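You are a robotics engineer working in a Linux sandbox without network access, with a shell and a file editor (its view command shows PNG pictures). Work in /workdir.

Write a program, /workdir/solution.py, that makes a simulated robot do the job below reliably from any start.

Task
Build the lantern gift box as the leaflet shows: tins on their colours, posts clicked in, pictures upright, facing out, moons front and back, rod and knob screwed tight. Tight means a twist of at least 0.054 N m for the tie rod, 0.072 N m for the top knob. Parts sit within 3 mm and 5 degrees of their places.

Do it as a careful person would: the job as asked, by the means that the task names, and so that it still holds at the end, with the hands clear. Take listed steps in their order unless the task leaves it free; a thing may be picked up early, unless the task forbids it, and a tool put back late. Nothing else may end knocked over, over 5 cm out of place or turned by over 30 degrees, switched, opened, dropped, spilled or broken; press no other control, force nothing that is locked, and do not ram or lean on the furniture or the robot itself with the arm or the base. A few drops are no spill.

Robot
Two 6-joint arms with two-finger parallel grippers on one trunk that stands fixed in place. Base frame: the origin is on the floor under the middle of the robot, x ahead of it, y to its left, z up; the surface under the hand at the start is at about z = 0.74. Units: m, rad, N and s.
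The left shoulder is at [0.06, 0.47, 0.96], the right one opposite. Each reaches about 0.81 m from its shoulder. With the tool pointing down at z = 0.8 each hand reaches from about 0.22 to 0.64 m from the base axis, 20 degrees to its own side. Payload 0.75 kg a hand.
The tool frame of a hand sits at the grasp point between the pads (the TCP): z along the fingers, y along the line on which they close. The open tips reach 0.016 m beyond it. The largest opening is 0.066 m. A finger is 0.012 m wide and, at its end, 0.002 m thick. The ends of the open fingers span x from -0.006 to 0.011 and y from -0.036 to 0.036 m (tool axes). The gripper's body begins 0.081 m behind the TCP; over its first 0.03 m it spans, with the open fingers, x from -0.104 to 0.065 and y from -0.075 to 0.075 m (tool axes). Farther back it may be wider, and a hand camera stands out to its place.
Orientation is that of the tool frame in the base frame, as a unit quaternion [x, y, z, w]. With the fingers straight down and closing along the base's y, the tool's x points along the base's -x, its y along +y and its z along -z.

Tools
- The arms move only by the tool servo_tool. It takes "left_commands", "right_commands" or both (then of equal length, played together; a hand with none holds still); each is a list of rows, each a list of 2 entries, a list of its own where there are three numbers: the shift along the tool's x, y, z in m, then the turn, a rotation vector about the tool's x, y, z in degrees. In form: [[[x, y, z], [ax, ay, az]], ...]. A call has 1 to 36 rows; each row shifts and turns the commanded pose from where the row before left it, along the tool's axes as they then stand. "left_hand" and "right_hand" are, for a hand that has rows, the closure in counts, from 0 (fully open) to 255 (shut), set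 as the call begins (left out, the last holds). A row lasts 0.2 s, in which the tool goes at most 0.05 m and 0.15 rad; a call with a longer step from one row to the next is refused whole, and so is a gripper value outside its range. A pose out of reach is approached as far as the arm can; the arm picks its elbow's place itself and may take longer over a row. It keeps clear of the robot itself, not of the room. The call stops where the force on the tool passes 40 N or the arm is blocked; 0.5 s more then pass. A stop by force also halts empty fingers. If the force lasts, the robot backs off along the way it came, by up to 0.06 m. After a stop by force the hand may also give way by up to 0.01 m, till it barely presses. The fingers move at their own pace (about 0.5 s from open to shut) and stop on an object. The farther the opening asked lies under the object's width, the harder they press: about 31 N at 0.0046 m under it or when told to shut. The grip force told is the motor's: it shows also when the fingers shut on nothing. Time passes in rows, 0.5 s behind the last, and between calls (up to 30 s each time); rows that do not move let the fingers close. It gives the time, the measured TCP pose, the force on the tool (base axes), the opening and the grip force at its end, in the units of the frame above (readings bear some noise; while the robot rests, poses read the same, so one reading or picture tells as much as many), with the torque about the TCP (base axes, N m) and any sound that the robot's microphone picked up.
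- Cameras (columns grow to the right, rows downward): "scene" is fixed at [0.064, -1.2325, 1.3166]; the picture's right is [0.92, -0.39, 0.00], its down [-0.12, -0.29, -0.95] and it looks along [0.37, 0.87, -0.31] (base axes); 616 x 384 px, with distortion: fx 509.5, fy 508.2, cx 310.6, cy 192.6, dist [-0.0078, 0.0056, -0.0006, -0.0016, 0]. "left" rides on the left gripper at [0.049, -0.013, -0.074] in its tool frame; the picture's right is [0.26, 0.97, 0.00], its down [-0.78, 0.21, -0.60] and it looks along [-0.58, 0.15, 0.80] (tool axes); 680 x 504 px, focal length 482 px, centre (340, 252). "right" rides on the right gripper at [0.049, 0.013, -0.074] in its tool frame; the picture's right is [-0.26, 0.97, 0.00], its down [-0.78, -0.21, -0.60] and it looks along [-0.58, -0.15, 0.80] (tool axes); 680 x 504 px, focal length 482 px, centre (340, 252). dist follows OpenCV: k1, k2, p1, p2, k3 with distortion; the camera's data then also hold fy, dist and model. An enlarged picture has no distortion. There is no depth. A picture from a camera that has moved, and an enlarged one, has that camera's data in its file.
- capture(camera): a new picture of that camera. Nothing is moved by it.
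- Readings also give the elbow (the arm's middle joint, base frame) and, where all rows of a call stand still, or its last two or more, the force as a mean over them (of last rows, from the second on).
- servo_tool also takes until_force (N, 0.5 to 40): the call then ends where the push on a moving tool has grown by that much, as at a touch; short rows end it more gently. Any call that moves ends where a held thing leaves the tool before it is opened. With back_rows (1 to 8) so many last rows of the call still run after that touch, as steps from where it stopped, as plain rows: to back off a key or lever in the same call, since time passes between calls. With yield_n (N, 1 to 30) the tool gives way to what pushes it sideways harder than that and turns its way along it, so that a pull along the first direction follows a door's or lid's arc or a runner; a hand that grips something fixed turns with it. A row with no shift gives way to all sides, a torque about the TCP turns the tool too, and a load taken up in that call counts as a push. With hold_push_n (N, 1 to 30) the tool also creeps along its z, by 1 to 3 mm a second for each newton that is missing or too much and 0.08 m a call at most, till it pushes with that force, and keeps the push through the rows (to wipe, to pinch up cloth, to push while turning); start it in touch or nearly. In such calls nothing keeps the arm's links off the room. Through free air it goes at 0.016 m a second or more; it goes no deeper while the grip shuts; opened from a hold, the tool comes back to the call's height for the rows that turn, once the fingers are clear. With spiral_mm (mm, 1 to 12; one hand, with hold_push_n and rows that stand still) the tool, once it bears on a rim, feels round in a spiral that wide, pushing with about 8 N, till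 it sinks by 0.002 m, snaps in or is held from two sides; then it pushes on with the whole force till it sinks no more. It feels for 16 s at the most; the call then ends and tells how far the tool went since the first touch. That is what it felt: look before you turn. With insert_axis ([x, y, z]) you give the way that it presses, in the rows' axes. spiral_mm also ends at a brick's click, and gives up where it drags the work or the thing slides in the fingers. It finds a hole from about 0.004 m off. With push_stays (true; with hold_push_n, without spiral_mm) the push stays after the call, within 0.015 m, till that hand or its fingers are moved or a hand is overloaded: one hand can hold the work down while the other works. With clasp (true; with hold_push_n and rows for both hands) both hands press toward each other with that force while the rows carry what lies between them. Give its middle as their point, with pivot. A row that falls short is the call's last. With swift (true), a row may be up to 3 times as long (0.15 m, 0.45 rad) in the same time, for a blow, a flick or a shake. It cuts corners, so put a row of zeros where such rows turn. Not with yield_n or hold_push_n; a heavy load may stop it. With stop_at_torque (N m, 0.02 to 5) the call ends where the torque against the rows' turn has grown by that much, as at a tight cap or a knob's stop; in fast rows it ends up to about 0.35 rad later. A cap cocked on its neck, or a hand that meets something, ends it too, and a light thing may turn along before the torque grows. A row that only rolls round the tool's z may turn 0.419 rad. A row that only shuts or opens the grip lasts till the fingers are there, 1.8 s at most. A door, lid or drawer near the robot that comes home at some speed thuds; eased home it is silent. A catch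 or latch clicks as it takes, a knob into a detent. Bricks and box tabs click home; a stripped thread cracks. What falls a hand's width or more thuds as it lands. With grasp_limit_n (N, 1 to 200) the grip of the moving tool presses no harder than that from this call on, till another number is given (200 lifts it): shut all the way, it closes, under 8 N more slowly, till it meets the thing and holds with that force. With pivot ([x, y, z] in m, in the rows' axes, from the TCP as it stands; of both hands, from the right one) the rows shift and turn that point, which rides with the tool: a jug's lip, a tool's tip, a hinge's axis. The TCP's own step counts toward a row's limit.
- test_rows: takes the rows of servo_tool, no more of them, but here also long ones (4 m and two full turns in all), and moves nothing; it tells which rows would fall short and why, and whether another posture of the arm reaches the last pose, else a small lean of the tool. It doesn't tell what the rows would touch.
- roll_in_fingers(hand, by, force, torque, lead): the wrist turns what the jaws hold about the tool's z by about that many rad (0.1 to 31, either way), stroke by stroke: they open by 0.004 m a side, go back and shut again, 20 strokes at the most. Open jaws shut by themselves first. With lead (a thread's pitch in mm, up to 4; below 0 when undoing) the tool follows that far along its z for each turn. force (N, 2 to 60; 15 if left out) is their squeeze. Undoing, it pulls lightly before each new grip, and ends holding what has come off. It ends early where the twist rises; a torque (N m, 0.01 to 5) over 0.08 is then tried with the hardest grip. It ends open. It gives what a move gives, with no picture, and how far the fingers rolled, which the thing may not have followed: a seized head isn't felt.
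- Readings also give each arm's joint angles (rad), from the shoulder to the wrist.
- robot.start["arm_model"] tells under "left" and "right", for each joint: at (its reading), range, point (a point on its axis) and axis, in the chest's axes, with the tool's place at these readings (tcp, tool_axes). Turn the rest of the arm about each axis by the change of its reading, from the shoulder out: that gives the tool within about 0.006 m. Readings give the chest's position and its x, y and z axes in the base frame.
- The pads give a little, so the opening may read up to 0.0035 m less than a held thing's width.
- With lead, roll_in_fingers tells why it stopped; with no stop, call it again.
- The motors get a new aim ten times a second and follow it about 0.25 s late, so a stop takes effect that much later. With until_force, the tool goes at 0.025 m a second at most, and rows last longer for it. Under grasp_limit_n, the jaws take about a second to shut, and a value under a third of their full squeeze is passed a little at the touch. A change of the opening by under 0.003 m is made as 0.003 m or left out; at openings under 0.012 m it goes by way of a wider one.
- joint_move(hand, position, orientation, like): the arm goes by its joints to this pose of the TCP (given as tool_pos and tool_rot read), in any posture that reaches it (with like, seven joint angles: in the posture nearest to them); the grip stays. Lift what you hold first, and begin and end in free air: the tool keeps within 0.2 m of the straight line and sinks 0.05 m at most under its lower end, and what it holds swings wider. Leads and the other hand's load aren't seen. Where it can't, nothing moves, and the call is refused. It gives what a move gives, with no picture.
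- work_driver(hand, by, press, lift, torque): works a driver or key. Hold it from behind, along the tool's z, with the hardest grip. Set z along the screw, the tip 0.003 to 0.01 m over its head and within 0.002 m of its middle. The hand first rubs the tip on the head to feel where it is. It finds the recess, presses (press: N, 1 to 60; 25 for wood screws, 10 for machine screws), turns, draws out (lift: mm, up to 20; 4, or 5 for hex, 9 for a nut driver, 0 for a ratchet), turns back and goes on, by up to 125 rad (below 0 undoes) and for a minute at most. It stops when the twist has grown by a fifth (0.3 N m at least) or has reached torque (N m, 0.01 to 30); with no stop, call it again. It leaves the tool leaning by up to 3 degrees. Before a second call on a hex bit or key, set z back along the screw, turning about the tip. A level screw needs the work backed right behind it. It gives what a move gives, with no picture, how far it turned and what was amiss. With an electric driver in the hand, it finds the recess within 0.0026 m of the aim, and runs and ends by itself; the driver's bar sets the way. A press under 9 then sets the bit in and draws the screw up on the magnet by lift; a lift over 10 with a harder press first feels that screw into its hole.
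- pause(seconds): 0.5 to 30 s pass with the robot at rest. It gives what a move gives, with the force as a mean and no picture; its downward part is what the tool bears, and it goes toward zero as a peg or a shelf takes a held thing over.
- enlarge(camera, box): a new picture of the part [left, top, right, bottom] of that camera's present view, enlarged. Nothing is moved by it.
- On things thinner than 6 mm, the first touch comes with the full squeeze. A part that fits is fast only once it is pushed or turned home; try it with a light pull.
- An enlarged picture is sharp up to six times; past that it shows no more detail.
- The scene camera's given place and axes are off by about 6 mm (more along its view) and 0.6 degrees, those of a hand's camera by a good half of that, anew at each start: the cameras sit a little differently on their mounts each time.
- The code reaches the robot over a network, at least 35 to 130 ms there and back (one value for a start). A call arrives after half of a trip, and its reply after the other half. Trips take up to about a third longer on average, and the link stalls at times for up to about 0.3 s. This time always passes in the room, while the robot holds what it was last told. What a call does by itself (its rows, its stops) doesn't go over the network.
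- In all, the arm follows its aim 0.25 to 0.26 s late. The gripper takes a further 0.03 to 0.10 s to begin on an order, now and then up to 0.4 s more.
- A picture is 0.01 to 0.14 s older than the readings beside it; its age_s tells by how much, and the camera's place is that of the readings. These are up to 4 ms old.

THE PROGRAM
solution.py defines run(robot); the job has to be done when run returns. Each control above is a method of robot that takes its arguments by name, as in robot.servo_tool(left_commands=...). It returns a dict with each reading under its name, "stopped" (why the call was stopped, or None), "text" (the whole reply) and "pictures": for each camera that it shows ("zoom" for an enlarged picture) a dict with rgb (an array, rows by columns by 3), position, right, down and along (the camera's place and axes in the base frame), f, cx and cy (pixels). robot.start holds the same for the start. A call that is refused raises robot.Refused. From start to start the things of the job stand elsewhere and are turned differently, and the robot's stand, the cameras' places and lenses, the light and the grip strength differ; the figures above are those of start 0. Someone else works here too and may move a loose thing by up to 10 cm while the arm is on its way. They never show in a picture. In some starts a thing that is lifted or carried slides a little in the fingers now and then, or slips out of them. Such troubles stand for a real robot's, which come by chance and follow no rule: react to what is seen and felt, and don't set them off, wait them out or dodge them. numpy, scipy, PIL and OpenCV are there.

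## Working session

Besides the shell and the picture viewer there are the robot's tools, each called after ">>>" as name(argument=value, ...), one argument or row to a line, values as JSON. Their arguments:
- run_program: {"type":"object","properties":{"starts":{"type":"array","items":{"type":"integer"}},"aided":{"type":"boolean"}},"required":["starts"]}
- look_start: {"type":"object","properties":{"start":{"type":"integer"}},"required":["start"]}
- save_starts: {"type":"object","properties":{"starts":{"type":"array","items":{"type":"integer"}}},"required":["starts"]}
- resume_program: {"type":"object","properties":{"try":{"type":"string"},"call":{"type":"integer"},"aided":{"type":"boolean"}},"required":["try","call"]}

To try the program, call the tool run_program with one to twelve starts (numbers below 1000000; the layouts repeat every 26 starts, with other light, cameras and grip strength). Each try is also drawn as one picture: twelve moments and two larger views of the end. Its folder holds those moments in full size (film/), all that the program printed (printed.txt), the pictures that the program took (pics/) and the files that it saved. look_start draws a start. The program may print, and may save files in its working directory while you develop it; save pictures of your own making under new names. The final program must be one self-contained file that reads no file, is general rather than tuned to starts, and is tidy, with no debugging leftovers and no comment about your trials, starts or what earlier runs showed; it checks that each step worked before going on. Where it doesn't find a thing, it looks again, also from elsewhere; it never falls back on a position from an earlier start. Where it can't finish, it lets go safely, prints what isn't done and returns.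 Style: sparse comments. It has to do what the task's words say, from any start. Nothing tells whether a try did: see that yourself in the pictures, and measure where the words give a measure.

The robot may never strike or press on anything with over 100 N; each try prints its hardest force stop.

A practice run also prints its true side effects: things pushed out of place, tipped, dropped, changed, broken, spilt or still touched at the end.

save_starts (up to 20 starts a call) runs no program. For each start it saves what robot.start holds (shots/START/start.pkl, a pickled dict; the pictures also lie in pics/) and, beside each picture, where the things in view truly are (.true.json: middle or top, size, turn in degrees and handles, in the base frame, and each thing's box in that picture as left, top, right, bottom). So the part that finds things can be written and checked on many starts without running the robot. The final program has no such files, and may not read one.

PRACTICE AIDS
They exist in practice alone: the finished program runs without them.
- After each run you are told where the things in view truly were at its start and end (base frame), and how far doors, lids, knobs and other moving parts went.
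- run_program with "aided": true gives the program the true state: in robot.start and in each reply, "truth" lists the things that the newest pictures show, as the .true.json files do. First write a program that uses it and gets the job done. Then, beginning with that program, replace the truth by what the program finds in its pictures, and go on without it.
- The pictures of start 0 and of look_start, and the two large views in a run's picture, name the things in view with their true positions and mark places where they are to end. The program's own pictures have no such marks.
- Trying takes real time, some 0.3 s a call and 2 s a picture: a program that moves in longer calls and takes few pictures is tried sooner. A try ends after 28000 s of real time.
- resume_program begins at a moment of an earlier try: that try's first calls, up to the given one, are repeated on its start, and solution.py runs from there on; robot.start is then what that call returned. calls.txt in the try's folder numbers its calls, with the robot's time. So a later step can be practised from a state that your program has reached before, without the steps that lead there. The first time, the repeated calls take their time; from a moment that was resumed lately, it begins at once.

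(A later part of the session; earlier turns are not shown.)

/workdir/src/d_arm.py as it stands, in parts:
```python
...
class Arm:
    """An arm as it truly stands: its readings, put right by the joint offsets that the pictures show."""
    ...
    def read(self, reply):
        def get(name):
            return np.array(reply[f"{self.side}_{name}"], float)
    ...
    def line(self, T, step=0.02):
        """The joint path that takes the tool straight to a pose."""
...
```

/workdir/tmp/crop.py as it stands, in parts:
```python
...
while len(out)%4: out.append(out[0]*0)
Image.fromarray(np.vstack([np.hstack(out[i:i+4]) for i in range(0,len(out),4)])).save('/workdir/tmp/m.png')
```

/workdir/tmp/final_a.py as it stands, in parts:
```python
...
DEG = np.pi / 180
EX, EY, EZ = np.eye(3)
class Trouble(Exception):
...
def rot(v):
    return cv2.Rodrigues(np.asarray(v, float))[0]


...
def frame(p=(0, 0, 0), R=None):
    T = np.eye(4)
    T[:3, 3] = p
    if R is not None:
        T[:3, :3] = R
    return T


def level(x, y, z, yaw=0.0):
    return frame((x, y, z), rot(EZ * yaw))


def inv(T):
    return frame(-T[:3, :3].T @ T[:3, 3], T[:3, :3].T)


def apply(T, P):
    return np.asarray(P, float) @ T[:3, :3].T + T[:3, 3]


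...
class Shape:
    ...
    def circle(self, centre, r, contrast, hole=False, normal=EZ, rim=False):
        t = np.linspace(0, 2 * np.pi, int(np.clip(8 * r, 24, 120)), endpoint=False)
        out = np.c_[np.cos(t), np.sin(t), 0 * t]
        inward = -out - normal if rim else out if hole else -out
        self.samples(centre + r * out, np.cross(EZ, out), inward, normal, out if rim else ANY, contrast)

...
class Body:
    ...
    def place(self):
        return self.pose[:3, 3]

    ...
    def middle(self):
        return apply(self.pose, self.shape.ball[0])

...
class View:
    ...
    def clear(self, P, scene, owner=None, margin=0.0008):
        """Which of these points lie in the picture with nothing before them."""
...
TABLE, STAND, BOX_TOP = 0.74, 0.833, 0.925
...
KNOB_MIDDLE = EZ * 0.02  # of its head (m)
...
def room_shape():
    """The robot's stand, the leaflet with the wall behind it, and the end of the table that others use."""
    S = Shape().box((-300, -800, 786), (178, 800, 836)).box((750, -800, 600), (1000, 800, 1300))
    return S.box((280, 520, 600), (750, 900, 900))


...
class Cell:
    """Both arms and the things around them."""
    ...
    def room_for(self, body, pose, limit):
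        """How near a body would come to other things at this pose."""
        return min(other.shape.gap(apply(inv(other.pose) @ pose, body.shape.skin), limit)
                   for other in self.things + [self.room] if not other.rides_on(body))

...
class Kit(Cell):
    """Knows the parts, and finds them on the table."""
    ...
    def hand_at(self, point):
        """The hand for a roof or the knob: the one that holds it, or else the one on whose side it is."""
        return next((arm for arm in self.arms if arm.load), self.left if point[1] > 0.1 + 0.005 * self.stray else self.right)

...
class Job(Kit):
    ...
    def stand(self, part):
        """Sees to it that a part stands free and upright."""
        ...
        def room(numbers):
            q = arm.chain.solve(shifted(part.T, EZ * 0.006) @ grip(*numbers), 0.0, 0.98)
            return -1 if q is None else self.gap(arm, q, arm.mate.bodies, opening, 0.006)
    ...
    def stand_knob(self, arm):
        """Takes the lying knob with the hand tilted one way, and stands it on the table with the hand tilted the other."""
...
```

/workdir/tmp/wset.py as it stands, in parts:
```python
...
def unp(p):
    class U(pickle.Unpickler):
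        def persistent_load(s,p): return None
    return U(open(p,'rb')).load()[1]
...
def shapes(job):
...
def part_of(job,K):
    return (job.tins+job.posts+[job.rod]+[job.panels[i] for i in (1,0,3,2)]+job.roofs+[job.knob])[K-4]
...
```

```bash
cd /workdir && sed -n 1,215p src/e_cell.py; grep -n "def choose" -A24 src/e_cell.py; cat dev/dbg.py | sed -n 1,80p | grep -n "def save" -A14; grep -n "def load" -A16 dev/*.py | head -40
```

```text
# ---------------------------------------------------------------- moving about and looking

class Cell:
    """Both arms and the things around them."""

    def __init__(self, robot):
        self.left, self.right = self.arms = Arm(robot, "left"), Arm(robot, "right")
        self.left.mate, self.right.mate = self.right, self.left
        self.calibration = Calibration(self.arms)
        self.room = Body("room", room_shape())
        self.things = []
        self.dice, self.stray = np.random.default_rng(0), 0.0

    @property
    def scene(self):
        return [self.room] + self.things + self.left.bodies + self.right.bodies

    def gap(self, arm, q, ignore=(), opening=None, limit=0.03, load=True, ghosts=()):
        """How near the arm, at these joint angles, and its load come to anything else."""
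        T, points, axes = arm.chain.walk(q)
        hand = arm.hand.shape if opening is None else hand_shape(round(opening / MM))
        clouds = [apply(T, hand.skin), apply(T @ arm.camera.T, arm.camera.shape.skin)]
        if load and arm.load is not None:
            clouds.append(apply(T @ arm.load.T, arm.load.shape.skin))
        clouds += [apply(pose, link.shape.skin[::3]) for pose, link in zip(arm.link_poses(points, axes), arm.links)]
        others = [b for b in [*self.things, self.room, *arm.mate.bodies, *ghosts] if b is not arm.load and b not in ignore]
        poses = [b.pose for b in others]
        middles = np.array([apply(pose, b.shape.ball[0]) for b, pose in zip(others, poses)])
        radii = np.array([b.shape.ball[1] for b in others])
        for P in clouds:
            lo, hi = P.min(0), P.max(0)
            limit = min(limit, lo[2] - TABLE)
            apart = np.linalg.norm(np.maximum(0, np.maximum(lo - middles, middles - hi)), axis=1) - radii
            for i in np.flatnonzero(apart < limit + 0.02):
                more = 0.015 if others[i] in arm.mate.bodies or others[i] in ghosts else 0.0
                limit = others[i].shape.gap(apply(inv(poses[i]), P), limit + more) - more
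        return limit

    def room_for(self, body, pose, limit):
        """How near a body would come to other things at this pose."""
        return min(other.shape.gap(apply(inv(other.pose) @ pose, body.shape.skin), limit)
                   for other in self.things + [self.room] if not other.rides_on(body))

    def whim(self):
        """Breaks near ties another way each time that a step is tried again."""
        return 0.15 * self.stray * self.dice.uniform()

    def route(self, arm, goal, margin=0.022):
        """A joint path to the goal that keeps clear of everything."""
        start = arm.q
        ends = [(arm.chain.pose(q)[:3, 3], self.gap(arm, q)) for q in (start, goal)]
        if min(self.gap(arm, goal, self.things), 0.01) < min(self.gap(arm, goal, self.things + arm.mate.bodies), 0.01):
            return None

        def leg(a, b):
            n = int(np.abs((b - a) * [0.6, 0.6, 0.5, 0.3, 0.3, 0.14]).sum() / 0.03) + 1
            return [a + (b - a) * (k + 1) / n for k in range(n)]

        @functools.lru_cache(None)
        def free(a, b):
            path = leg(np.array(a), np.array(b))
            for q in path[1::2] + path[::2]:
                p = arm.chain.pose(q)[:3, 3]
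                need = min([margin] + [gap - 0.3 * abs(gap) - 0.001 + 0.15 * norm((p - end) * [1, 1, 0.2]) for end, gap in ends])
                if self.gap(arm, q, limit=margin + 1e-6) < need:
                    return False
            return True

        def raised(q, height, aside=(0, 0, 0)):
            T = shifted(arm.chain.pose(q), EZ * height + aside)
            inward = unit((arm.chain.shoulder - T[:3, 3]) * [1, 1, 0])
            upright = frame(T[:3, 3], swing(T[:3, 2], -EZ) @ T[:3, :3])
            for back, righted in itertools.product(np.arange(0, 0.2, 0.01), (0, 0.5, 1) if arm.chain.stretch(T) < 0.9 else (0,)):
                found = arm.chain.solve(shifted(blend(T, upright, righted), inward * back), q[5])
                if found is not None:
                    return found
            return q

        def ways():
            yield []
            heights = (0, 0.05, 0.1, 0.16, 0.23)
            for a, b in sorted(itertools.product(heights, heights), key=sum)[1:]:
                yield [raised(q, h) for q, h in ((start, a), (goal, b)) if h]
            for n in range(240):
                (a, b, c), asides = self.dice.choice(heights, 3), self.dice.normal(0, 0.09, (3, 3)) * [1, 1, 0]
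                middle = raised(start + self.dice.uniform() * (goal - start), c, asides[2])
                yield [raised(start, a, asides[0] * a * n / 30), middle, raised(goal, b, asides[1] * b * n / 30)]

        for vias in ways():
            stops = [start] + vias + [goal]
            if all(free(tuple(a), tuple(b)) for a, b in zip(stops, stops[1:])):
                return list(zip(stops, stops[1:]))
        return None

    def back_off(self, arm):
        """Lifts the hand, and what it holds, straight up till it is clear."""
        path = [arm.q]
        while len(path) < 22 and self.gap(arm, path[-1], arm.mate.bodies) < 0.011:
            q = arm.chain.solve(shifted(arm.pose, EZ * 0.01 * len(path)), arm.q[5], 0.99)
            if q is None:
                break
            path.append(q)
        if len(path) > 1:
            arm.follow(path[1:], still=2)

    def rest(self, arm):
        goal = arm.solve(frame((0.3, 0.4 * arm.sign, 1.08), aim(-0.2 * arm.sign)), np.zeros(6))
        if np.abs(goal - arm.q).max() > 0.08:
            self.travel(arm, goal, 0, False)

    def travel(self, arm, goal, still=3, make_way=True):
        if goal is arm.q:
            return
        legs, path = self.route(arm, goal), []
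        if legs is None and make_way:
            self.rest(arm.mate)
            legs = self.route(arm, goal) or self.route(arm, goal, 0.012)
        if legs is None:
            raise Trouble(f"no free way for the {arm.side} arm")
        for a, b in legs:
            poses = [arm.chain.pose(a + (b - a) * s) for s in np.linspace(0, 1, 7)]
            n = int(6 * max(np.linalg.norm(untwist(inv(A) @ B).reshape(2, 3) / [[0.04], [0.125]], axis=1).max()
                            for A, B in zip(poses, poses[1:]))) + 1
            path += [a + (b - a) * (k + 1) / n for k in range(n)] + [b]
        if arm.follow(path, still=still):
            raise Trouble(f"the {arm.side} arm met something on its way")

    def viewpoint(self, arm, points, azimuths, distances=(0.27,), tilts=(10, 0, 25, 40), hidden=(), ghosts=(), stay=False):
        """Joint angles from which the arm's camera sees most of the points, for the first azimuths that serve."""
        points = np.reshape(points, (-1, 3))
        hand = Body("hand", arm.hand.shape)
        lens = View({"rgb": np.zeros((504, 680, 3), np.uint8), "f": 482.0, "cx": 340.0, "cy": 252.0}, Body("lens", None, arm.camera.T, hand))
        blockers = [b for b in [hand, self.room, *self.things, *arm.mate.bodies] if b not in hidden and b is not arm.load]
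        options = [(0.0, arm.q)] if stay and norm(arm.camera.place - points.mean(0)) < max(distances) else []
        for (i, azimuth), (j, distance), (k, tilt) in itertools.product(*map(enumerate, (azimuths, distances, tilts))):
            R = aim((azimuth + self.stray) * DEG, tilt * DEG)
            q = arm.chain.solve(frame(points.mean(0) - R @ apply(arm.camera.T, EZ * distance), R), 0.0, 0.97)
            if q is not None:
                options.append((0.05 + 0.15 * i / len(azimuths) + 0.04 * j + 0.01 * k, q))
        best = (-np.inf, None)
        for cost, q in sorted(options, key=lambda o: o[0]):
            if 1 - cost > best[0]:
                hand.T = arm.chain.pose(q)
                score = (lens.clear(points, blockers, margin=0.002) & lens.inside(lens.project(points), 35)).mean() - cost
                if score > best[0] and self.gap(arm, q, ghosts=ghosts) >= 0.022:
                    best = (score, q)
        if best[1] is None:
            raise NoView(f"the {arm.side} hand finds no place to look from")
        note("   viewpoint", round(best[0], 2), best[1] is arm.q, (arm.chain.pose(best[1]) @ arm.camera.T)[:3, 2:].T)  #dbg
        return best[1]

    def candidates(self, views, body, scene, stances, region, step, count=3, floor=TABLE):
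        """The poses within a region where the pictures' colours suit the body, and what stands in it, best."""
        parts = [part for part in self.family(body) if part is not body] + [body]
        marks = [(colour, apply(inv(body.pose) @ part.pose, P), weight) for part in parts for colour, P, weight in part.shape.marks]
        if not marks:
            return
        (x0, x1), (y0, y1) = region
        places = np.array(list(itertools.product(np.arange(x0, x1, step), np.arange(y0, y1, step), [0.0])))
        others = [other for other in scene if other not in parts]
        score = sum(view.scan(marks, others, stances, places, floor + 0.03) for view in views) / len(views)
        for other in others:
            if other in self.things:
                score[:, other.shape.distances(apply(inv(other.pose), places + EZ * (floor + 0.02))) < 0.4 * body.shape.ball[1]] = -1
        for _ in range(count):
            k, i = np.unravel_index(score.argmax(), score.shape)
            note("   candidate", body.name, round(score[k, i], 2), places[i] + stances[k][:3, 3], round(yaw_of(stances[k]) / DEG))  #dbg
            if score[k, i] < 0.15:
                return
            yield shifted(stances[k], places[i])
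            score[:, np.linalg.norm(places - places[i], axis=1) < 3 * step] = -1

    def sift(self, views, part, colour, scene, count=4):
        """Scores and poses of a part, in any posture, where the pictures show its colour within its outline and not around it."""
        dice, middle, (P, weight) = self.dice, part.shape.core, part.shape.probes
        corners = np.vstack([hull.points for hull in part.shape.hulls]) - middle
        frees = [view.unhidden([body for body in scene if body is not part], TABLE + 0.036) for view in views]

        def floor(R):
            return TABLE - (R[:, 2] @ corners.T).min(1)

        def rate(R, p, blur):
            points, height = P @ R.transpose(0, 2, 1) + p[:, None], p[:, 2] - floor(R)
            votes = [view.sample(view.project(points), free * view.vote(colour, blur)) @ weight for view, free in zip(views, frees)]
            return np.mean(votes, 0) - 20 * np.maximum(-height, 0) - 4 * np.maximum(height - 0.032, 0)
        seeds = []
        for view, free in zip(views, frees):
            chance = np.maximum(free * view.vote(colour), 1e-9).ravel().astype(float)
            rows, columns = np.unravel_index(dice.choice(len(chance), 6000, p=chance / chance.sum()), free.shape)
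            R = Rotation.from_euler("ZY", np.c_[dice.uniform(0, 360, 6000), dice.uniform(-30, 200, 6000).clip(0, 90)], True).as_matrix()
            seeds.append((R, view.onto(np.c_[columns, rows], (floor(R) + dice.choice([0, 0.029], 6000))[:, None])))
        R, p = (np.concatenate(x) for x in zip(*seeds))
        best = np.argsort(-rate(R, p, 6))[:200]
        for scale in np.geomspace(12, 1.5, 14):
            R, p = np.repeat(R[best], 30, 0), np.repeat(p[best], 30, 0)
            step = dice.normal(0, spread(scale, scale), (len(p), 6)) * (dice.random((len(p), 6)) < 0.4) * (np.arange(len(p)) % 30 > 0)[:, None]
            R, p = R @ Rotation.from_rotvec(step[:, 3:]).as_matrix(), p + (R @ step[:, :3, None])[..., 0]
            score = rate(R, p, max(2, scale / 2))
            best = score.reshape(-1, 30).argmax(1) + np.arange(0, len(p), 30)
        found = []
        for i in best[np.argsort(-score[best])]:
            T = frame(p[i] - R[i] @ middle, R[i])
            if score[i] > 0.08 and len(found) < count and all(norm(p[i] - apply(other, middle)) > 0.02 for _, other in found):
                found.append((score[i], T))
        return found

    def align(self, view, body, targets, scene, reach):
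        """Turns a body about the camera so that the targets' edges lie roughly on the picture's."""
        rolls = np.arange(-6, 7, 1.5) * DEG if reach > 45 else (0.0,)
        shift, roll = view.slide(targets, scene, reach, rolls)
        turn = rot(np.array([-shift[1], shift[0], 0]) / view.f) @ rot(EZ * roll)
        camera = view.camera.pose
        body.T = rigid(body.T @ inv(body.pose) @ camera @ frame(R=turn) @ inv(camera) @ body.pose)

    def sight(self, arm, view, body, targets, reach=15, least=0.5, hidden=()):
252:    def choose(self, arm, part, options, opening, lift, release=None, good=0.007):
253-        """Of the options (cost, tool pose on the part, place for the part), the cheapest that the arm reaches with room to spare."""
254-        known = {}
255-
256-        def hover(pose):
257-            """Around a lying part the fingertips may come right down to the table."""
258-            return 0.006 if pose[2, 2] < 0.5 else 0.0
259-
260-        def check(T, low, height, opening, ignore=()):
261-            key = T.tobytes()
262-            if key not in known:
263-                poses = [arm.chain.solve(shifted(T, EZ * h), 0.0, 0.98) for h in (low, height)]
264-                known[key] = None
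265-                if all(q is not None for q in poses):
266-                    strain = 8 * abs(poses[0][3]) + 5 * abs(poses[0][5]) + 500 * max(0, arm.chain.stretch(shifted(T, EZ * height)) - 0.95)
267-                    known[key] = strain, functools.cache(lambda: min(self.gap(arm, q, [*ignore, *arm.mate.bodies], opening, good, load=False)
268-                                                                     for q in (poses[0], (3 * poses[0] + poses[1]) / 4)))
269-            return known[key]
270-
271-        ranked = []
272-        for cost, G, place in options:
273-            pick = check(part.pose @ G, hover(part.pose), lift[0], opening)
274-            put = pick and (place is None and (0.0, lambda: good) or check(place @ G, hover(place), lift[1], release or opening, (part,)))
275-            if put:
276-                ranked.append((cost + pick[0] + put[0], pick[1], put[1], G, place))
dev/meas.py:7:def load(path):
dev/meas.py-8-    d=json.load(open(path+'.json')); d['rgb']=np.array(Image.open(path+'.png').convert('RGB'))
dev/meas.py-9-    for k in ('position','right','down','along'): d[k]=np.array(d[k])
dev/meas.py-10-    return d
dev/meas.py-11-def campose(d):
dev/meas.py-12-    T=np.eye(4); T[:3,:3]=Rot.from_matrix(np.c_[d['right'],d['down'],d['along']]).as_matrix(); T[:3,3]=d['position']; return T
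dev/meas.py-13-def bump(T,x):
dev/meas.py-14-    T=T.copy(); T[:3,3]+=x[:3]; T[:3,:3]=Rot.from_rotvec(x[3:6]).as_matrix()@T[:3,:3]; return T
dev/meas.py-15-def pose(p,yaw):
dev/meas.py-16-    T=np.eye(4); T[:3,:3]=Rot.from_euler('z',yaw,degrees=True).as_matrix(); T[:3,3]=p; return T
dev/meas.py-17-def prj(d,T,P,fs=1):
dev/meas.py-18-    c=(P-T[:3,3])@T[:3,:3]; return c[...,:2]/c[...,2:]*d['f']*fs+[d['cx']-.5,d['cy']-.5]
dev/meas.py-19-def seg(a,b,n=30,m=.06):
dev/meas.py-20-    a=np.array(a,float);b=np.array(b,float); t=np.linspace(m,1-m,n)[:,None]
dev/meas.py-21-    return a+(b-a)*t, np.tile((b-a)/np.linalg.norm(b-a),(n,1))
dev/meas.py-22-def ring(c,r,n=60):
dev/meas.py-23-    t=np.arange(n)*2*np.pi/n; return np.array(c)+r*np.c_[np.cos(t),np.sin(t),0*t], np.c_[-np.sin(t),np.cos(t),0*t]
--
dev/tools.py:7:def load(path):
dev/tools.py-8-    d=json.load(open(path+'.json')); d['rgb']=np.array(Image.open(path+'.png').convert('RGB'))
dev/tools.py-9-    for k in ('position','right','down','along'): d[k]=np.array(d[k])
dev/tools.py-10-    return d
dev/tools.py-11-def campose(d): return frame(d['position'],Rotation.from_matrix(np.c_[d['right'],d['down'],d['along']]).as_matrix())
dev/tools.py-12-def draw(view,bodies,scene=None):
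dev/tools.py-13-    im=view.rgb.copy()
dev/tools.py-14-    for b in bodies:
dev/tools.py-15-        if b.shape is None: continue
dev/tools.py-16-        P,n,c=view.edges(b,scene or bodies)
dev/tools.py-17-        if not len(P): continue
dev/tools.py-18-        uv=view.project(apply(b.pose,P)); sc=max(1,view.f/480)**.5; o,ok=view.search(uv,n,c,2*sc); ok&=np.abs(o)<.9*sc
dev/tools.py-19-        for u,k in zip(uv,ok): cv2.circle(im,(int(u[0]*16),int(u[1]*16)),13,(0,255,255) if k else (255,0,255),-1,cv2.LINE_AA,4)
dev/tools.py-20-    return im
dev/tools.py-21-def pnp(view,P,uv):
dev/tools.py-22-    T0=view.camera.T.copy()
dev/tools.py-23-    def r(x):
```

```bash
cd /workdir && sed -n 276,297p src/e_cell.py; cat dev/dbg.py | head -70; cat dev/res.py; grep -l "fail\|found.*pkl" tmp/*.py | head -20; grep -n "def wipe" -A22 src/d_arm.py; grep -n "def touch" -A14 src/d_arm.py; grep -n "def drag" -A14 src/d_arm.py; grep -n "def room_shape" -A10 src/c_parts.py
```

```text
                ranked.append((cost + pick[0] + put[0], pick[1], put[1], G, place))
        best = (np.inf, None)
        for cost, pick, put, G, place in sorted(ranked, key=lambda o: o[0]):
            if cost >= best[0]:
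                break
            if cost + 10000 * (good - pick()) < best[0]:
                room = min(pick(), put())
                cost += 10000 * (good - room) + 1000 * (room < 0.001)
                if room > 0.001 - 0.0003 * abs(self.stray) and cost < best[0]:
                    best = (cost, (G, place))
                    chosen = (round(cost), round(room / MM, 1), len(ranked))  #dbg
        if best[1] is None:
            raise NoGrip(f"no way to take the {part.name}")
        note("   choose", part.name, chosen, "pick z", (part.pose @ best[1][0])[:3, 2], "at", best[1][0][:3, 3] / MM)  #dbg
        return best[1]

    def family(self, body, but=()):
        return [other for other in self.things if other.rides_on(body) and other.name not in but]

    def watch(self, arm, part, floor=0.0):
        """Fits a held part and the box to both hands' pictures, also on the guess that either has slid; gives how well the part fits."""
        views, base, scene = [arm.mate.capture(), arm.capture()], self.base, self.scene
import pickle, time, sys
np.set_printoptions(precision=2, suppress=True, linewidth=200)
LOG=open('log.txt','w'); CALLS=[0]; SPENT=[0,0]; TRACE=[]
def note(*a):
    print(f'[{CALLS[0]}]',*a,file=LOG); LOG.flush()
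def trace(arm,tool,args,reply):
    CALLS[0]+=1
    TRACE.append((arm.side,tool,args,{k:v for k,v in reply.items() if k not in('pictures','truth')},arm.command.copy(),arm.reading.copy()))
    extra=[l for l in reply['text'].split('\n') if not l.startswith(('left_','right_','chest','time','left joints','right joints','truth','stops so far','stopped in'))]
    if reply['stopped'] or (extra and tool not in('capture','enlarge')): note('   ',arm.side,tool,'STOP' if reply['stopped'] else '',reply['stopped'] or '',' | '.join(extra)[:400])
SNAPS=[0]
def snap(view,bodies,scene,tag=''):
    im=view.rgb.copy()
    for b in bodies:
        if b.shape is None: continue
        P,n,c=view.edges(b,scene)
        if not len(P): continue
        uv=view.project(apply(b.pose,P)); sc=view.nearness(apply(b.pose,P)); o,ok=view.search(uv,n*sc[:,None],c,2); ok&=np.abs(o)<.9
        for u,k in zip(uv,ok): cv2.circle(im,(int(u[0]*16),int(u[1]*16)),11,(0,255,255) if k else (255,0,255),-1,cv2.LINE_AA,4)
    SNAPS[0]+=1
    cv2.imwrite(f's{CALLS[0]:04d}_{SNAPS[0]}_{tag}.jpg',im[...,::-1],[1,92])
def truths(robot,name): return [t for t in robot.start['truth'] if t['name']==name]
def rod_truth(robot):
    if 'truth' not in robot.start: return ''
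    r=robot.capture(camera='scene'); CALLS[0]+=1
    t={t['name']:t for t in r['truth']}
    b=t['lantern base']
    return [b['yaw']]+[(t[n]['centre'],round(wrap(t[n]['yaw']-b['yaw'],360))) for n in t if 'rod' in n or 'knob' in n]

def guarded(f):
    def run(robot):
        import traceback
        try: f(robot)
        except Exception: note('CRASH',traceback.format_exc()); print(traceback.format_exc().splitlines()[-1])
        note('END real',round(time.time()-T0),np.round(SPENT),'cpu',round(time.process_time()))
        pickle.dump(TRACE,open('trace.pkl','wb'))
    return run
Shape.holes=()
_capture=Arm.capture
def capture(s,keep=False):
    CALLS[0] += 1
    r=s.robot.capture(camera=s.side); picture=r["pictures"][s.side]
    TRUTH[:]=r.get('truth',[])
    hand, camera = s.ghost(s.q)[:2]
    return View(picture, camera, [hand]) if keep else View(picture, s.camera)
TRUTH=[]; Arm.capture=capture
_study=Kit.study
def study(s,views,part,last):
    r=_study(s,views,part,last); c=apply(part.pose,part.shape.ball[0])
    t=[t for t in TRUTH if part.name in t['name']]
    if t:
        t=min(t,key=lambda t:norm(np.array(t['centre'])-c)); note('   TRUTH',r,t['name'],t['centre'],t['yaw'],'err',(c-t['centre'])/MM,'axis',part.pose[:3,2],part.parent and part.parent.name)
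    return r
Kit.study=study
def pick(robot,paths):
    q=np.array(robot.start['left_joint angles'])[JOINTS]
    best=min(paths,key=lambda p:norm(restore(robot,'/workdir/runs/'+p).left.reading-q))
    job=restore(robot,'/workdir/runs/'+best)
    for t in job.tins: t.shape=tin_shape()
    for p in job.panels: p.shape=panel_shape('moon' if p in job.moons else 'blossoms')
    note('RESTORED',best); return job,best
def upto(job,n):
    steps=job.steps; job.steps=lambda:steps()[:n]
    global save
    _save=save
    def save(j,name):
        s=j.__dict__.pop('steps'); _save(j,name); j.steps=s
tmp/final_a.py
tmp/old.py
tmp/rt.py
tmp/rt2.py
tmp/sol_050.py
tmp/sol_051.py
tmp/sol_053.py
tmp/sol_060.py
tmp/sol_old.py
273:    def wipe(self, path):
274-        """Follows a path pressing lightly on what lies under it, and lifts off."""
275-        self.touch(path[0])
276-        sag = self.sag
277-        self.follow([q + self.q - path[0] for q in path[1:]], still=2, pace=0.15, touching=True, hold_push_n=PRESS)
278-        note("   wiped", (self.pose - self.chain.pose(path[-1]))[:3, 3] / MM, self.force)  #dbg
279-        self.lift(0.04)
280-        self.command, self.sag = self.command + sag - self.sag, sag
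281-
282-    def roll(self, turn, drop=0.0, pace=0.35, **options):
283-        """Rolls the hand about its fingers, clockwise as seen from the wrist."""
284-        n = int(abs(turn) / pace) + 1
285-        goal = self.solve(self.chain.pose(self.command) @ frame(EZ * drop, rot(EZ * turn)), self.command + self.chain.sense * turn)
286-        stopped = self.send([[[0.0, 0.0, drop / n], [0.0, 0.0, turn / n / DEG]]] * n, **options)
287-        if not stopped:
288-            self.command = goal
289-        self.aimed = None
290-        return stopped
291-
292-    def grip(self, opening, force=200):
293-        counts = int(np.clip(255 * (1 - opening / 0.066), 0, 255))
294-        self.send([STILL] * (3 if force == 200 else 6), grasp_limit_n=force, **{self.side + "_hand": counts})
295-
264:    def touch(self, q):
265-        """Feels down for what lies under the fingertips at these joint angles."""
266-        for height in (0.035, 0.008):
267-            self.settle(shifted(self.chain.pose(q), EZ * height), within=(2, 2, 4), tries=3)
268-        sag = self.sag
269-        self.follow([], still=12, hold_push_n=PRESS)
270-        note("   touched", (self.pose - self.chain.pose(q))[:3, 3] / MM, self.force)  #dbg
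271-        self.command, self.sag = self.reading + sag + FRICTION * np.sign(self.strain(-EZ)) * [0, 1, 1, 0, 0, 0], sag
272-
273-    def wipe(self, path):
274-        """Follows a path pressing lightly on what lies under it, and lifts off."""
275-        self.touch(path[0])
276-        sag = self.sag
277-        self.follow([q + self.q - path[0] for q in path[1:]], still=2, pace=0.15, touching=True, hold_push_n=PRESS)
278-        note("   wiped", (self.pose - self.chain.pose(path[-1]))[:3, 3] / MM, self.force)  #dbg
253:    def drag(self, path):
254-        """Pulls something along a joint path, and then a little harder each time till it has caught up."""
255-        end, lead, stopped = self.chain.pose(path[-1]), np.zeros(3), self.follow(path, still=2, touching=True)
256-        for _ in range(8):
257-            lag = (end - self.pose)[:3, 3] * [1, 1, 0]
258-            note("dragged", stopped, self.force, (end - self.pose)[:3, 3] / MM, rotvec(end @ inv(self.pose)) / DEG)  #dbg
259-            if stopped or norm(lag) < 0.0035:
260-                return
261-            lead += unit(lag) * min(norm(lag), 0.005)
262-            stopped = self.follow([self.solve(shifted(end, lead))], still=2, touching=True)
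263-
264-    def touch(self, q):
265-        """Feels down for what lies under the fingertips at these joint angles."""
266-        for height in (0.035, 0.008):
267-            self.settle(shifted(self.chain.pose(q), EZ * height), within=(2, 2, 4), tries=3)
153:def room_shape():
154-    """The robot's stand, the leaflet with the wall behind it, and the end of the table that others use."""
155-    S = Shape().box((-300, -800, 786), (178, 800, 836)).box((750, -800, 600), (1000, 800, 1300))
156-    return S.box((280, 520, 600), (750, 900, 900))
```

```bash
cd /workdir && sed -n 70,120p dev/dbg.py; cat tmp/rt2.py | head -30; grep -n "def restore" -A22 dev/*.py | head -40
```

```text
exec(open('/workdir/tmp/ft.py').read().split("if __name__")[0])
note=print
run,K=sys.argv[1],int(sys.argv[2]); cache=f'/workdir/tmp/roof_{run}.npy'
job=unp(f'/workdir/runs/{run}/fail{K}.pkl')
roof=job.roofs[K-17]
if roof not in job.things: job.things.append(roof)
shapes(job)
P,R=maps(run)
vs=[kept(job,P,R,int(c)) for c in sys.argv[3:5]]
floor=float(sys.argv[5]); pt=np.array(list(map(float,sys.argv[6:8])))
job.search_views=lambda part:[(vs,around(pt,.16),floor)]
if os.path.exists(cache): roof.T=np.load(cache); roof.parent=None
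else: job.find_roofs([roof]); np.save(cache,roof.T)
job.stray=0
job.grasp=lambda *a:None; job.back_off=lambda a:None; job.find_roofs=lambda r:None
def trav(arm,q,*a,**k): print('   travel q',q, 'gap',job.gap(arm,q))
job.travel=trav
for a in job.arms: a.lift=a.move=a.grip=lambda *x,**k:None
def hold(arm,part,options,opening,lifts):
    if part.T[2,2]>0 and part.T[2,2]<.99 and part.place[2]>.88: print(job.choose(arm,part,options,opening,lifts)[0][:3,2])
    raise Trouble('end')
job.hold=hold
t=time.time()
try: job.place_roof(roof,*[(LARGE_ROOF,130),(SMALL_ROOF,174)][K-17])
except Trouble as e: print(e)
print(run,time.time()-t)
dev/aided.py:41:def restore(robot,path):
dev/aided.py-42-    import builtins; builtins.CLASSES=globals()
dev/aided.py-43-    class U(pickle.Unpickler):
dev/aided.py-44-        def persistent_load(s,p): return robot
dev/aided.py-45-    CALLS[0],job=U(open(path,'rb')).load()
dev/aided.py-46-    for a in job.arms: a.__dict__.setdefault('aimed',None)
dev/aided.py-47-    job.room.shape=room_shape()
dev/aided.py-48-    for a in job.arms: a.chain.sense=np.sign(a.chain.axes[5] @ a.chain.tool[:3, 2])
dev/aided.py-49-    job.__dict__.setdefault('knob',Body('knob',knob_shape()))
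dev/aided.py-50-    for r,h in zip(job.roofs,(LARGE_ROOF,SMALL_ROOF)): r.shape=roof_shape(*h)
dev/aided.py-51-    for b in job.things:
dev/aided.py-52-        f={'post':post_shape,'rod':rod_shape,'base':base_shape,'knob':knob_shape,'rack':rack_shape}.get(b.name)
dev/aided.py-53-        if f: b.shape=f()
dev/aided.py-54-    return job
dev/aided.py-55-T0=time.time()
dev/aided.py-56-def bench(job):
dev/aided.py-57-    L,R=job.arms
dev/aided.py-58-    job.slide_base(); c=job.base.place+[0,0,.03]
dev/aided.py-59-    job.calibrate(R,job.base,[job.base],c,[((70,),.28,(15,)),((130,120),.28,(10,))]); job.rest(R)
dev/aided.py-60-    job.calibrate(L,job.base,[job.base],c,[((-70,),.28,(15,)),((-130,-120),.28,(10,))])
dev/aided.py-61-    note(L.offsets/DEG,R.offsets/DEG,job.calibration.misses); note(job.base.place*1000,yaw_of(job.base.T)/DEG,job.rack.place*1000)
```

```bash
cd /workdir && python build.py dev/aided.py dev/full.py && cp solution.py tmp/devsol.py && cp tmp/final_a.py solution.py && sed -n 1,30p tmp/ft.py; grep -n "def solve" -A42 src/d_arm.py | sed -n 1,60p
```

```text
# offline test of study() on recorded pictures: ft.py RUN STEP callA callB x y z
exec(open('/workdir/tmp/wset.py').read())
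sys.path.insert(0,'/workdir/tmp')
def maps(run):
    d='/workdir/runs/'+run+'/'
    L=[l.split() for l in open(d+'calls.txt') if l[0].isdigit()]
    files=sorted((f for f in glob.glob(d+'pics/*.png') if not os.path.basename(f).startswith('000_')),key=lambda f:int(os.path.basename(f).split('_')[0]))
    T=pickle.load(open(d+'trace.pkl','rb')); P={}; R={}; i=k=0
    for w in L:
        n=int(w[0])
        if w[3]=='capture': P[n]=files[k]; k+=1; R[n]=T[i-1][3] if i else None
        else: i+=1; R[n]=T[i-1][3]
    return P,R
def kept(job,P,R,c):
    arm=job.left if 'left' in P[c] else job.right
    for a in job.arms: a.read(R[c])
    hand,camera=arm.ghost(arm.q)[:2]
    return View(pic(P[c]),camera,[hand])
if __name__=='__main__':
    note=print
    run,K=sys.argv[1],int(sys.argv[2]); job=unp(f'/workdir/runs/{run}/step{K}.pkl'); shapes(job); part=part_of(job,K)
    P,R=maps(run); part.attach(None); part.T=shifted(part.T,EZ*.035)
    if len(sys.argv)>5: part.T=level(*map(float,sys.argv[5:9]))
    t=time.time(); print(job.study([kept(job,P,R,int(c)) for c in sys.argv[3:5]],part,part.T),time.time()-t)
    for n,f in enumerate(sorted(glob.glob('s*loose.jpg'))): os.rename(f,f'/workdir/tmp/l{run[-3:]}_{n}.jpg')
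49:    def solve(self, T, roll=0.0, most=0.985):
50-        """The joint angles for a tool pose, with the last one near roll; None if out of reach or too near the shoulder."""
51-        if self.stretch(T) > most or norm((T[:3, 3] - self.shoulder)[:2]) < 0.15:
52-            return None
53-        a, (l1, l2), d = self.axes, self.lengths, np.zeros(6)
54-        now, goal = self.wrist - self.shoulder, apply(T, self.back) - self.shoulder
55-        bend = [np.arccos(np.clip((v @ v - l1 ** 2 - l2 ** 2) / (2 * l1 * l2), -1, 1)) for v in (now, goal)]
56-        d[0], d[2] = turn_about(a[0], now, goal), bend[1] - bend[0]
57-        bent = self.elbow - self.shoulder + rot(a[2] * d[2]) @ (self.wrist - self.elbow)
58-        d[1] = turn_about(a[1], bent, rot(-a[0] * d[0]) @ goal)
59-        rest = (rot(a[0] * d[0]) @ rot(a[1] * (d[1] + d[2]))).T @ T[:3, :3] @ self.tool[:3, :3].T
60-        d[4] = angle(a[3], rest @ a[5]) - angle(a[3], a[5])
61-        d[3] = turn_about(a[3], rot(a[4] * d[4]) @ a[5], rest @ a[5])
62-        d[5] = turn_about(a[5], a[4], rot(-a[4] * d[4]) @ rot(-a[3] * d[3]) @ rest @ a[4])
63-        q = self.home + d
64-        q[5] = roll + wrap(q[5] - roll)
65-        spare = min(np.min(q - self.limits[:, 0]), np.min(self.limits[:, 1] - q), q[4] - 0.03, 2.17 - abs(q[3]))
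66-        return q if spare > (0.17 if most < 0.99 else 0.1) else None
67-
68-
69-def pose_of(picture):
70-    axes = np.c_[picture["right"], picture["down"], picture["along"]]
71-    return frame(picture["position"], Rotation.from_matrix(axes).as_matrix())
72-
73-
74-class Arm:
75-    """An arm as it truly stands: its readings, put right by the joint offsets that the pictures show."""
76-
77-    def __init__(self, robot, side):
78-        self.robot, self.side, self.chain = robot, side, Chain(robot.start, side)
79-        self.sign = 1 if side == "left" else -1
80-        self.offsets, self.sag = np.zeros(6), np.zeros(6)
81-        self.load = self.mate = self.aimed = None
82-        self.snapped = False
83-        self.hand = Body(side + " hand")
84-        self.links = [Body(side + " link", link_shape()) for _ in range(2)]
85-        self.read(robot.start)
86-        self.command = self.reading.copy()
87-        self.mount = inv(self.chain.pose(self.reading)) @ pose_of(robot.start["pictures"][side])
88-        self.camera = Body(side + " camera", camera_shape(), self.mount, self.hand)
89-        self.bodies = [self.hand, self.camera] + self.links
90-
91-    def read(self, reply):
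--
134:    def solve(self, T, near=None):
135-        q = self.chain.solve(T, (self.q if near is None else near)[5], 0.996)
136-        if q is None:
137-            raise Trouble(f"the {self.side} arm can't reach there")
138-        return q
139-
140-    def sweep(self, poses, roll=0.0, most=0.97):
141-        """Joint angles for as many of these poses as the arm reaches in one go."""
142-        path = []
143-        for T in poses:
144-            q = self.chain.solve(T, path[-1][5] if path else roll, most)
145-            if q is None:
146-                break
147-            path.append(q)
148-        return path
149-
```

```bash
cd /workdir && cat tmp/wset.py | head -40; grep -h "TRUTH (True" runs/0[5-7]*/log.txt | sed 's/.*TRUTH (True, None) //' | awk '{print}' | grep -v panel | grep -v "rack$" | sed 's/err.*axis//' | sort | uniq | awk '{print}' | wc -l
```

```text
# cases of watch() rebuilt from a run's log, trace and pictures
import os; os.environ['OMP_NUM_THREADS']=os.environ['OPENBLAS_NUM_THREADS']='1'
import sys,re,glob,json,pickle,time,copy
os.makedirs('/workdir/tmp/w%d'%os.getpid(),exist_ok=True); os.chdir('/workdir/tmp/w%d'%os.getpid())
exec(compile(open(os.environ.get('SOL','/workdir/solution.py')).read(),'/workdir/solution.py','exec'))
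cv2.setNumThreads(1)
import builtins; builtins.CLASSES=globals()
from PIL import Image
def unp(p):
    class U(pickle.Unpickler):
        def persistent_load(s,p): return None
    return U(open(p,'rb')).load()[1]
SH={}
def shapes(job):
    for b in job.things+[job.knob]:
        if b.name not in SH:
            SH[b.name]={'post':post_shape,'rod':rod_shape,'base':base_shape,'knob':knob_shape,'tin':tin_shape,'panel':panel_shape,'rack':rack_shape,
                'large roof':lambda:roof_shape(*LARGE_ROOF),'small roof':lambda:roof_shape(*SMALL_ROOF)}[b.name]()
        b.shape=SH[b.name]
    for k in('moon','blossoms'):
        if k not in SH: SH[k]=panel_shape(k)
    for b in job.panels: b.shape=SH['moon' if b in job.moons else 'blossoms']
def part_of(job,K):
    return (job.tins+job.posts+[job.rod]+[job.panels[i] for i in (1,0,3,2)]+job.roofs+[job.knob])[K-4]
def pic(f):
    j=json.load(open(f[:-3]+'json')); j['rgb']=np.array(Image.open(f).convert('RGB')); return j
def cases(run,names=None,every=1,only=None):
    d='/workdir/runs/'+run+'/'
    calls=[l.split()[3] for l in open(d+'calls.txt') if l[0].isdigit()]
    nums=[int(l.split()[0]) for l in open(d+'calls.txt') if l[0].isdigit()]
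    files=sorted((f for f in glob.glob(d+'pics/*.png') if not os.path.basename(f).startswith('000_')),key=lambda f:int(os.path.basename(f).split('_')[0]))
    T=pickle.load(open(d+'trace.pkl','rb')); P={}; R={}; i=k=0
    for n,c in zip(nums,calls):
        if c=='capture': P[n]=files[k]; k+=1; R[n]=T[i-1][3] if i else None
        else: i+=1
    K=None; cnt=0
    for l in open(d+'log.txt'):
        w=l.split()
        if len(w)>2 and w[1]=='STEP': K=int(w[2]); job=None; dB=np.eye(4); dP=np.eye(4)
        if len(w)>2 and w[1]=='watch':
179
```

```bash
cd /workdir && cat > tmp/land.py <<'E'
# where dropped parts landed (from found*.pkl) 
import os; os.environ['SOL']='/workdir/tmp/devsol.py'
exec(open('/workdir/tmp/wset.py').read())
out=[]
for f in sorted(glob.glob('/workdir/runs/0[5-7]*/found*.pkl')):
    try: job=unp(f)
    except Exception as e: continue
    K=job.done
    if not 4<=K<=19: continue
    p=part_of(job,K)
    if p.parent is None: out.append((p.name,f,K,p.T.copy(),apply(p.T,p.shape.core) if hasattr(p.shape,'core') else p.place))
pickle.dump(out,open('/workdir/tmp/land.pkl','wb'))
im=np.full((700,1100,3),255,'u1'); px=lambda p:(int(550-p[1]*1000),int(780-p[0]*1000))
for x in np.arange(.1,.8,.1): cv2.line(im,px((x,-.6)),px((x,.6)),(220,220,220)); cv2.putText(im,f'{x:.1f}',px((x,.54)),0,.4,(0,0,0))
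for y in np.arange(-.5,.6,.1): cv2.line(im,px((0,y)),px((.8,y)),(220,220,220)); cv2.putText(im,f'{y:.1f}',px((.1,y)),0,.4,(0,0,0))
cv2.rectangle(im,px((.205,-.075)),px((.355,.075)),(0,0,200)); cv2.line(im,px((.178,-.6)),px((.178,.6)),(0,0,0))
col={'tin':(0,160,0),'post':(0,0,0),'rod':(0,200,255),'knob':(255,0,255),'panel':(255,100,0),'large roof':(0,0,255),'small roof':(100,100,255)}
import collections
print(collections.Counter(o[0] for o in out))
for n,f,K,T,c in out:
    if n in('tin','post','rod'): cv2.line(im,px(T[:3,3]),px(2*c-T[:3,3]),col[n],1)
    cv2.circle(im,px(c),4,col[n],-1 if T[2,2]<.9 else 1)
cv2.imwrite('/workdir/tmp/m.png',im)
E
python tmp/land.py
```

```text
Counter({'panel': 57, 'tin': 38, 'post': 19, 'knob': 15, 'small roof': 10, 'large roof': 8, 'rod': 1})
```

View /workdir/tmp/m.png

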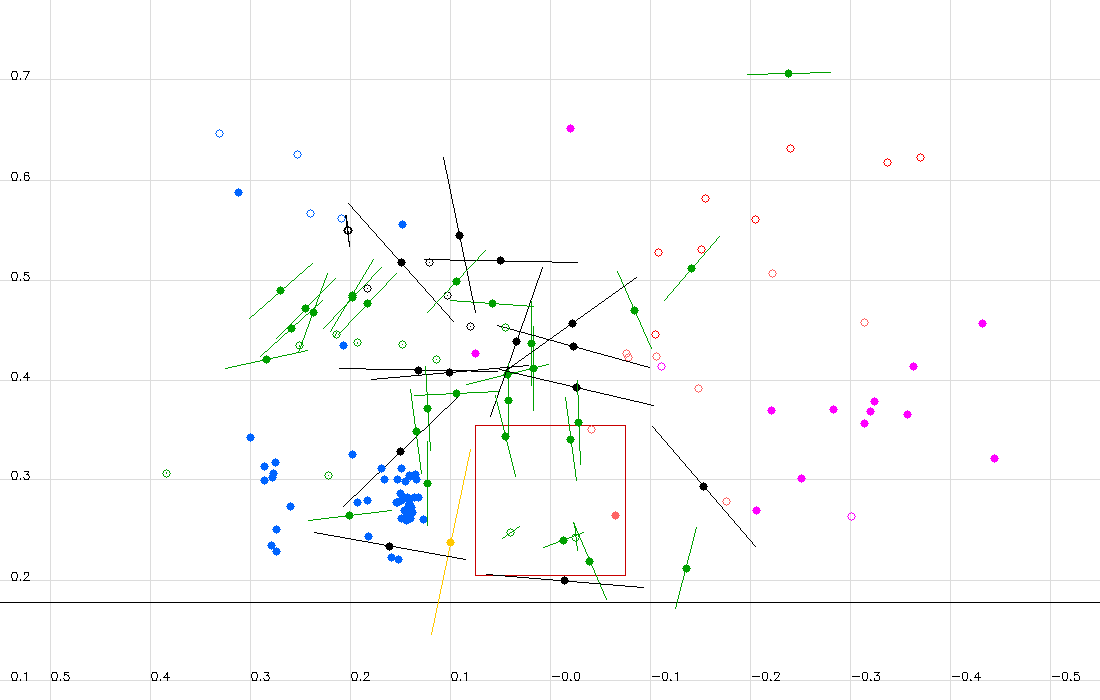

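```bash
cd /workdir && cat > tmp/cov.py <<'E'
# planner coverage for lying parts: cov.py KIND N SEED
import os; os.environ.setdefault('SOL','/workdir/tmp/devsol.py')
exec(open('/workdir/tmp/wset.py').read())
kind,N,seed=sys.argv[1],int(sys.argv[2]),int(sys.argv[3]); rng=np.random.default_rng(seed)
K={'tin':6,'post':10,'knob':19,'rod':12}[kind]
runs=sorted(glob.glob('/workdir/runs/074_start*'))
Job.grasp=lambda *a,**k:None; Cell.back_off=Cell.rest=lambda *a:None; Arm.lift=Arm.grip=lambda *a,**k:None
Job.shut_on=staticmethod(lambda arm,pose,G:inv(G))
steps=[]
def put(s,arm,part,place):
    part.parent,part.T,arm.load=None,place,None; steps.append(arm.side[0]+('^' if place[2,2]>.9 else '_')+'%.2f,%.2f'%tuple(part.middle[:2]))
Job.put_down=put
Kit.study_knob=lambda s,p:True
exec(os.environ.get('EXTRA',''))
res=[]
for n in range(N):
    job=unp(runs[rng.integers(len(runs))]+f'/step{K}.pkl'); shapes(job); job.room.shape=room_shape(); part=part_of(job,K); part.parent=None
    if part not in job.things: job.things.append(part)
    r=part.width/2 if kind!='knob' else .0144; core=part.shape.core if kind!='knob' else KNOB_MIDDLE
    while True:
        x,y,yaw=rng.uniform(.19,.72),rng.uniform(*((-.5,.25) if kind=='knob' else (-.35,.4))),rng.uniform(0,360)
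        part.T=level(x,y,TABLE+r,yaw*DEG)@frame(R=rot(EY*np.pi/2))@frame(-core)
        if job.room_for(part,part.T,.01)>.001: break
    t=time.time(); steps.clear(); out='fail'
    for job.stray in (0,12):
        try:
            if kind=='knob':
                for k in range(4):
                    if part.T[2,2]<.9: job.stand_knob(job.hand_at(part.place))
                if part.T[2,2]<.9: raise Trouble('wont')
            else: job.stand(part)
            out='ok'; break
        except Trouble as e: out=str(e)
    print(f'{x:.2f} {y:.2f} {yaw:.0f}',out,steps,round(time.time()-t),flush=True); res.append((x,y,yaw,out=='ok',len(steps)))
pickle.dump(res,open(f'/workdir/tmp/cov_{kind}_{seed}.pkl','wb'))
print(kind,'ok',np.mean([r[3] for r in res]))
E
(timeout 280 python tmp/cov.py tin 30 1 > tmp/cov_tin.txt; ) & (timeout 280 python tmp/cov.py knob 60 1 > tmp/cov_knob.txt; timeout 200 python tmp/cov.py post 25 1 > tmp/cov_post.txt) ; wait; sort -k4,4 -k1,1 tmp/cov_tin.txt; echo;  sort -k4,4 -k1,1 tmp/cov_knob.txt | grep -v " ok \["; echo;  sort -k4,4 -k1,1 tmp/cov_post.txt
```

```text
tin ok 0.9333333333333333
0.70 -0.14 269 no way to take the tin [] 1
0.71 0.37 261 no way to take the tin [] 6
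0.19 -0.15 152 ok ['r_0.46,-0.02', 'l^0.31,0.29'] 17
0.23 -0.16 275 ok ['r^0.46,-0.02'] 6
0.23 0.29 310 ok ['l^0.44,-0.06'] 3
0.26 -0.18 202 ok ['r_0.44,-0.06', 'l^0.31,0.38'] 7
0.26 -0.32 63 ok ['r^0.44,-0.06'] 4
0.27 0.19 99 ok ['l^0.31,0.29'] 7
0.27 0.37 145 ok ['l_0.31,0.38', 'l^0.31,0.38'] 11
0.29 0.16 205 ok ['l^0.31,0.38'] 8
0.29 0.25 69 ok ['l^0.44,-0.06'] 5
0.30 0.27 23 ok ['l^0.31,0.29'] 5
0.30 0.33 6 ok ['l^0.31,0.38'] 5
0.30 0.39 273 ok ['l^0.31,0.38'] 6
0.34 -0.19 230 ok ['r^0.46,-0.02'] 2
0.35 0.23 189 ok ['l^0.31,0.38'] 8
0.35 0.40 94 ok ['l_0.31,0.38', 'l^0.44,-0.06'] 17
0.43 -0.07 172 ok ['l_0.31,0.38', 'l^0.31,0.21'] 11
0.43 -0.07 40 ok ['l_0.31,0.38', 'l^0.31,0.21'] 8
0.46 0.03 271 ok ['l_0.31,0.38', 'l^0.44,-0.06'] 6
0.47 -0.01 345 ok ['l_0.31,0.38', 'l^0.31,0.29'] 9
0.48 -0.14 58 ok ['r_0.44,-0.06', 'l^0.31,0.29'] 5
0.50 -0.15 302 ok ['r^0.44,-0.06'] 2
0.51 -0.15 95 ok ['r_0.44,-0.06', 'l^0.31,0.38'] 6
0.53 -0.06 137 ok ['l^0.31,0.38'] 2
0.54 -0.01 211 ok ['r^0.44,-0.06'] 5
0.59 0.05 119 ok ['l_0.31,0.38', 'l^0.44,-0.06'] 17
0.60 -0.16 27 ok ['r_0.44,-0.06', 'l^0.31,0.29'] 5
0.61 -0.12 163 ok ['r^0.44,-0.06'] 2
0.64 -0.06 351 ok ['r_0.44,-0.06', 'l^0.31,0.29'] 5

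knob ok 0.7
0.20 -0.16 134 no way to take the knob [] 0
0.20 0.12 22 no way to take the knob [] 0
0.23 0.14 310 no way to take the knob [] 0
0.47 -0.04 12 no way to take the knob [] 0
0.53 0.04 301 no way to take the knob [] 0
0.56 -0.11 111 no way to take the knob [] 0
0.57 -0.01 155 no way to take the knob [] 0
0.57 -0.09 100 no way to take the knob [] 0
0.59 0.02 46 no way to take the knob [] 0
0.62 -0.03 131 no way to take the knob [] 0
0.62 0.01 283 no way to take the knob [] 0
0.65 -0.03 292 no way to take the knob [] 0
0.65 0.05 217 no way to take the knob [] 0
0.66 -0.00 88 no way to take the knob [] 0
0.67 -0.49 109 no way to take the knob [] 0
0.70 0.07 122 no way to take the knob [] 0
0.70 0.22 287 no way to take the knob [] 0
0.71 0.07 130 no way to take the knob [] 0

0.19 0.13 259 no way to take the post [] 35
0.60 -0.16 27 no way to take the post [] 3
0.64 0.03 184 no way to take the post [] 1
0.65 0.00 99 no way to take the post [] 1
0.71 0.37 261 no way to take the post [] 1
0.19 -0.15 152 ok ['r_0.44,-0.06', 'l^0.31,0.29'] 22
0.25 -0.20 102 ok ['r_0.44,-0.06', 'l^0.31,0.29'] 16
0.26 -0.18 202 ok ['r^0.44,-0.06'] 9
0.26 -0.32 63 ok ['r^0.44,-0.06'] 3
0.26 0.20 68 ok ['l^0.31,0.29'] 6
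0.27 0.19 99 ok ['l^0.31,0.21'] 6
0.27 0.26 246 ok ['l^0.31,0.38'] 7
0.29 -0.29 308 ok ['r^0.44,-0.06'] 3
0.29 0.16 205 ok ['l^0.31,0.38'] 9
0.30 0.27 23 ok ['l^0.31,0.29'] 8
0.34 -0.19 230 ok ['r^0.44,-0.06'] 5
0.40 -0.18 303 ok ['r^0.44,-0.06'] 6
0.47 -0.01 345 ok ['l_0.31,0.29', 'l^0.44,-0.06'] 8
0.47 -0.12 142 ok ['r^0.44,-0.06'] 9
0.51 -0.15 95 ok ['r^0.46,-0.02'] 3
0.59 -0.02 75 ok ['r_0.46,-0.02', 'l^0.31,0.29'] 4
0.59 -0.08 231 ok ['r^0.44,-0.06'] 1
0.59 0.05 119 ok ['l^0.31,0.29'] 23
0.61 -0.12 163 ok ['r^0.44,-0.06'] 1
```

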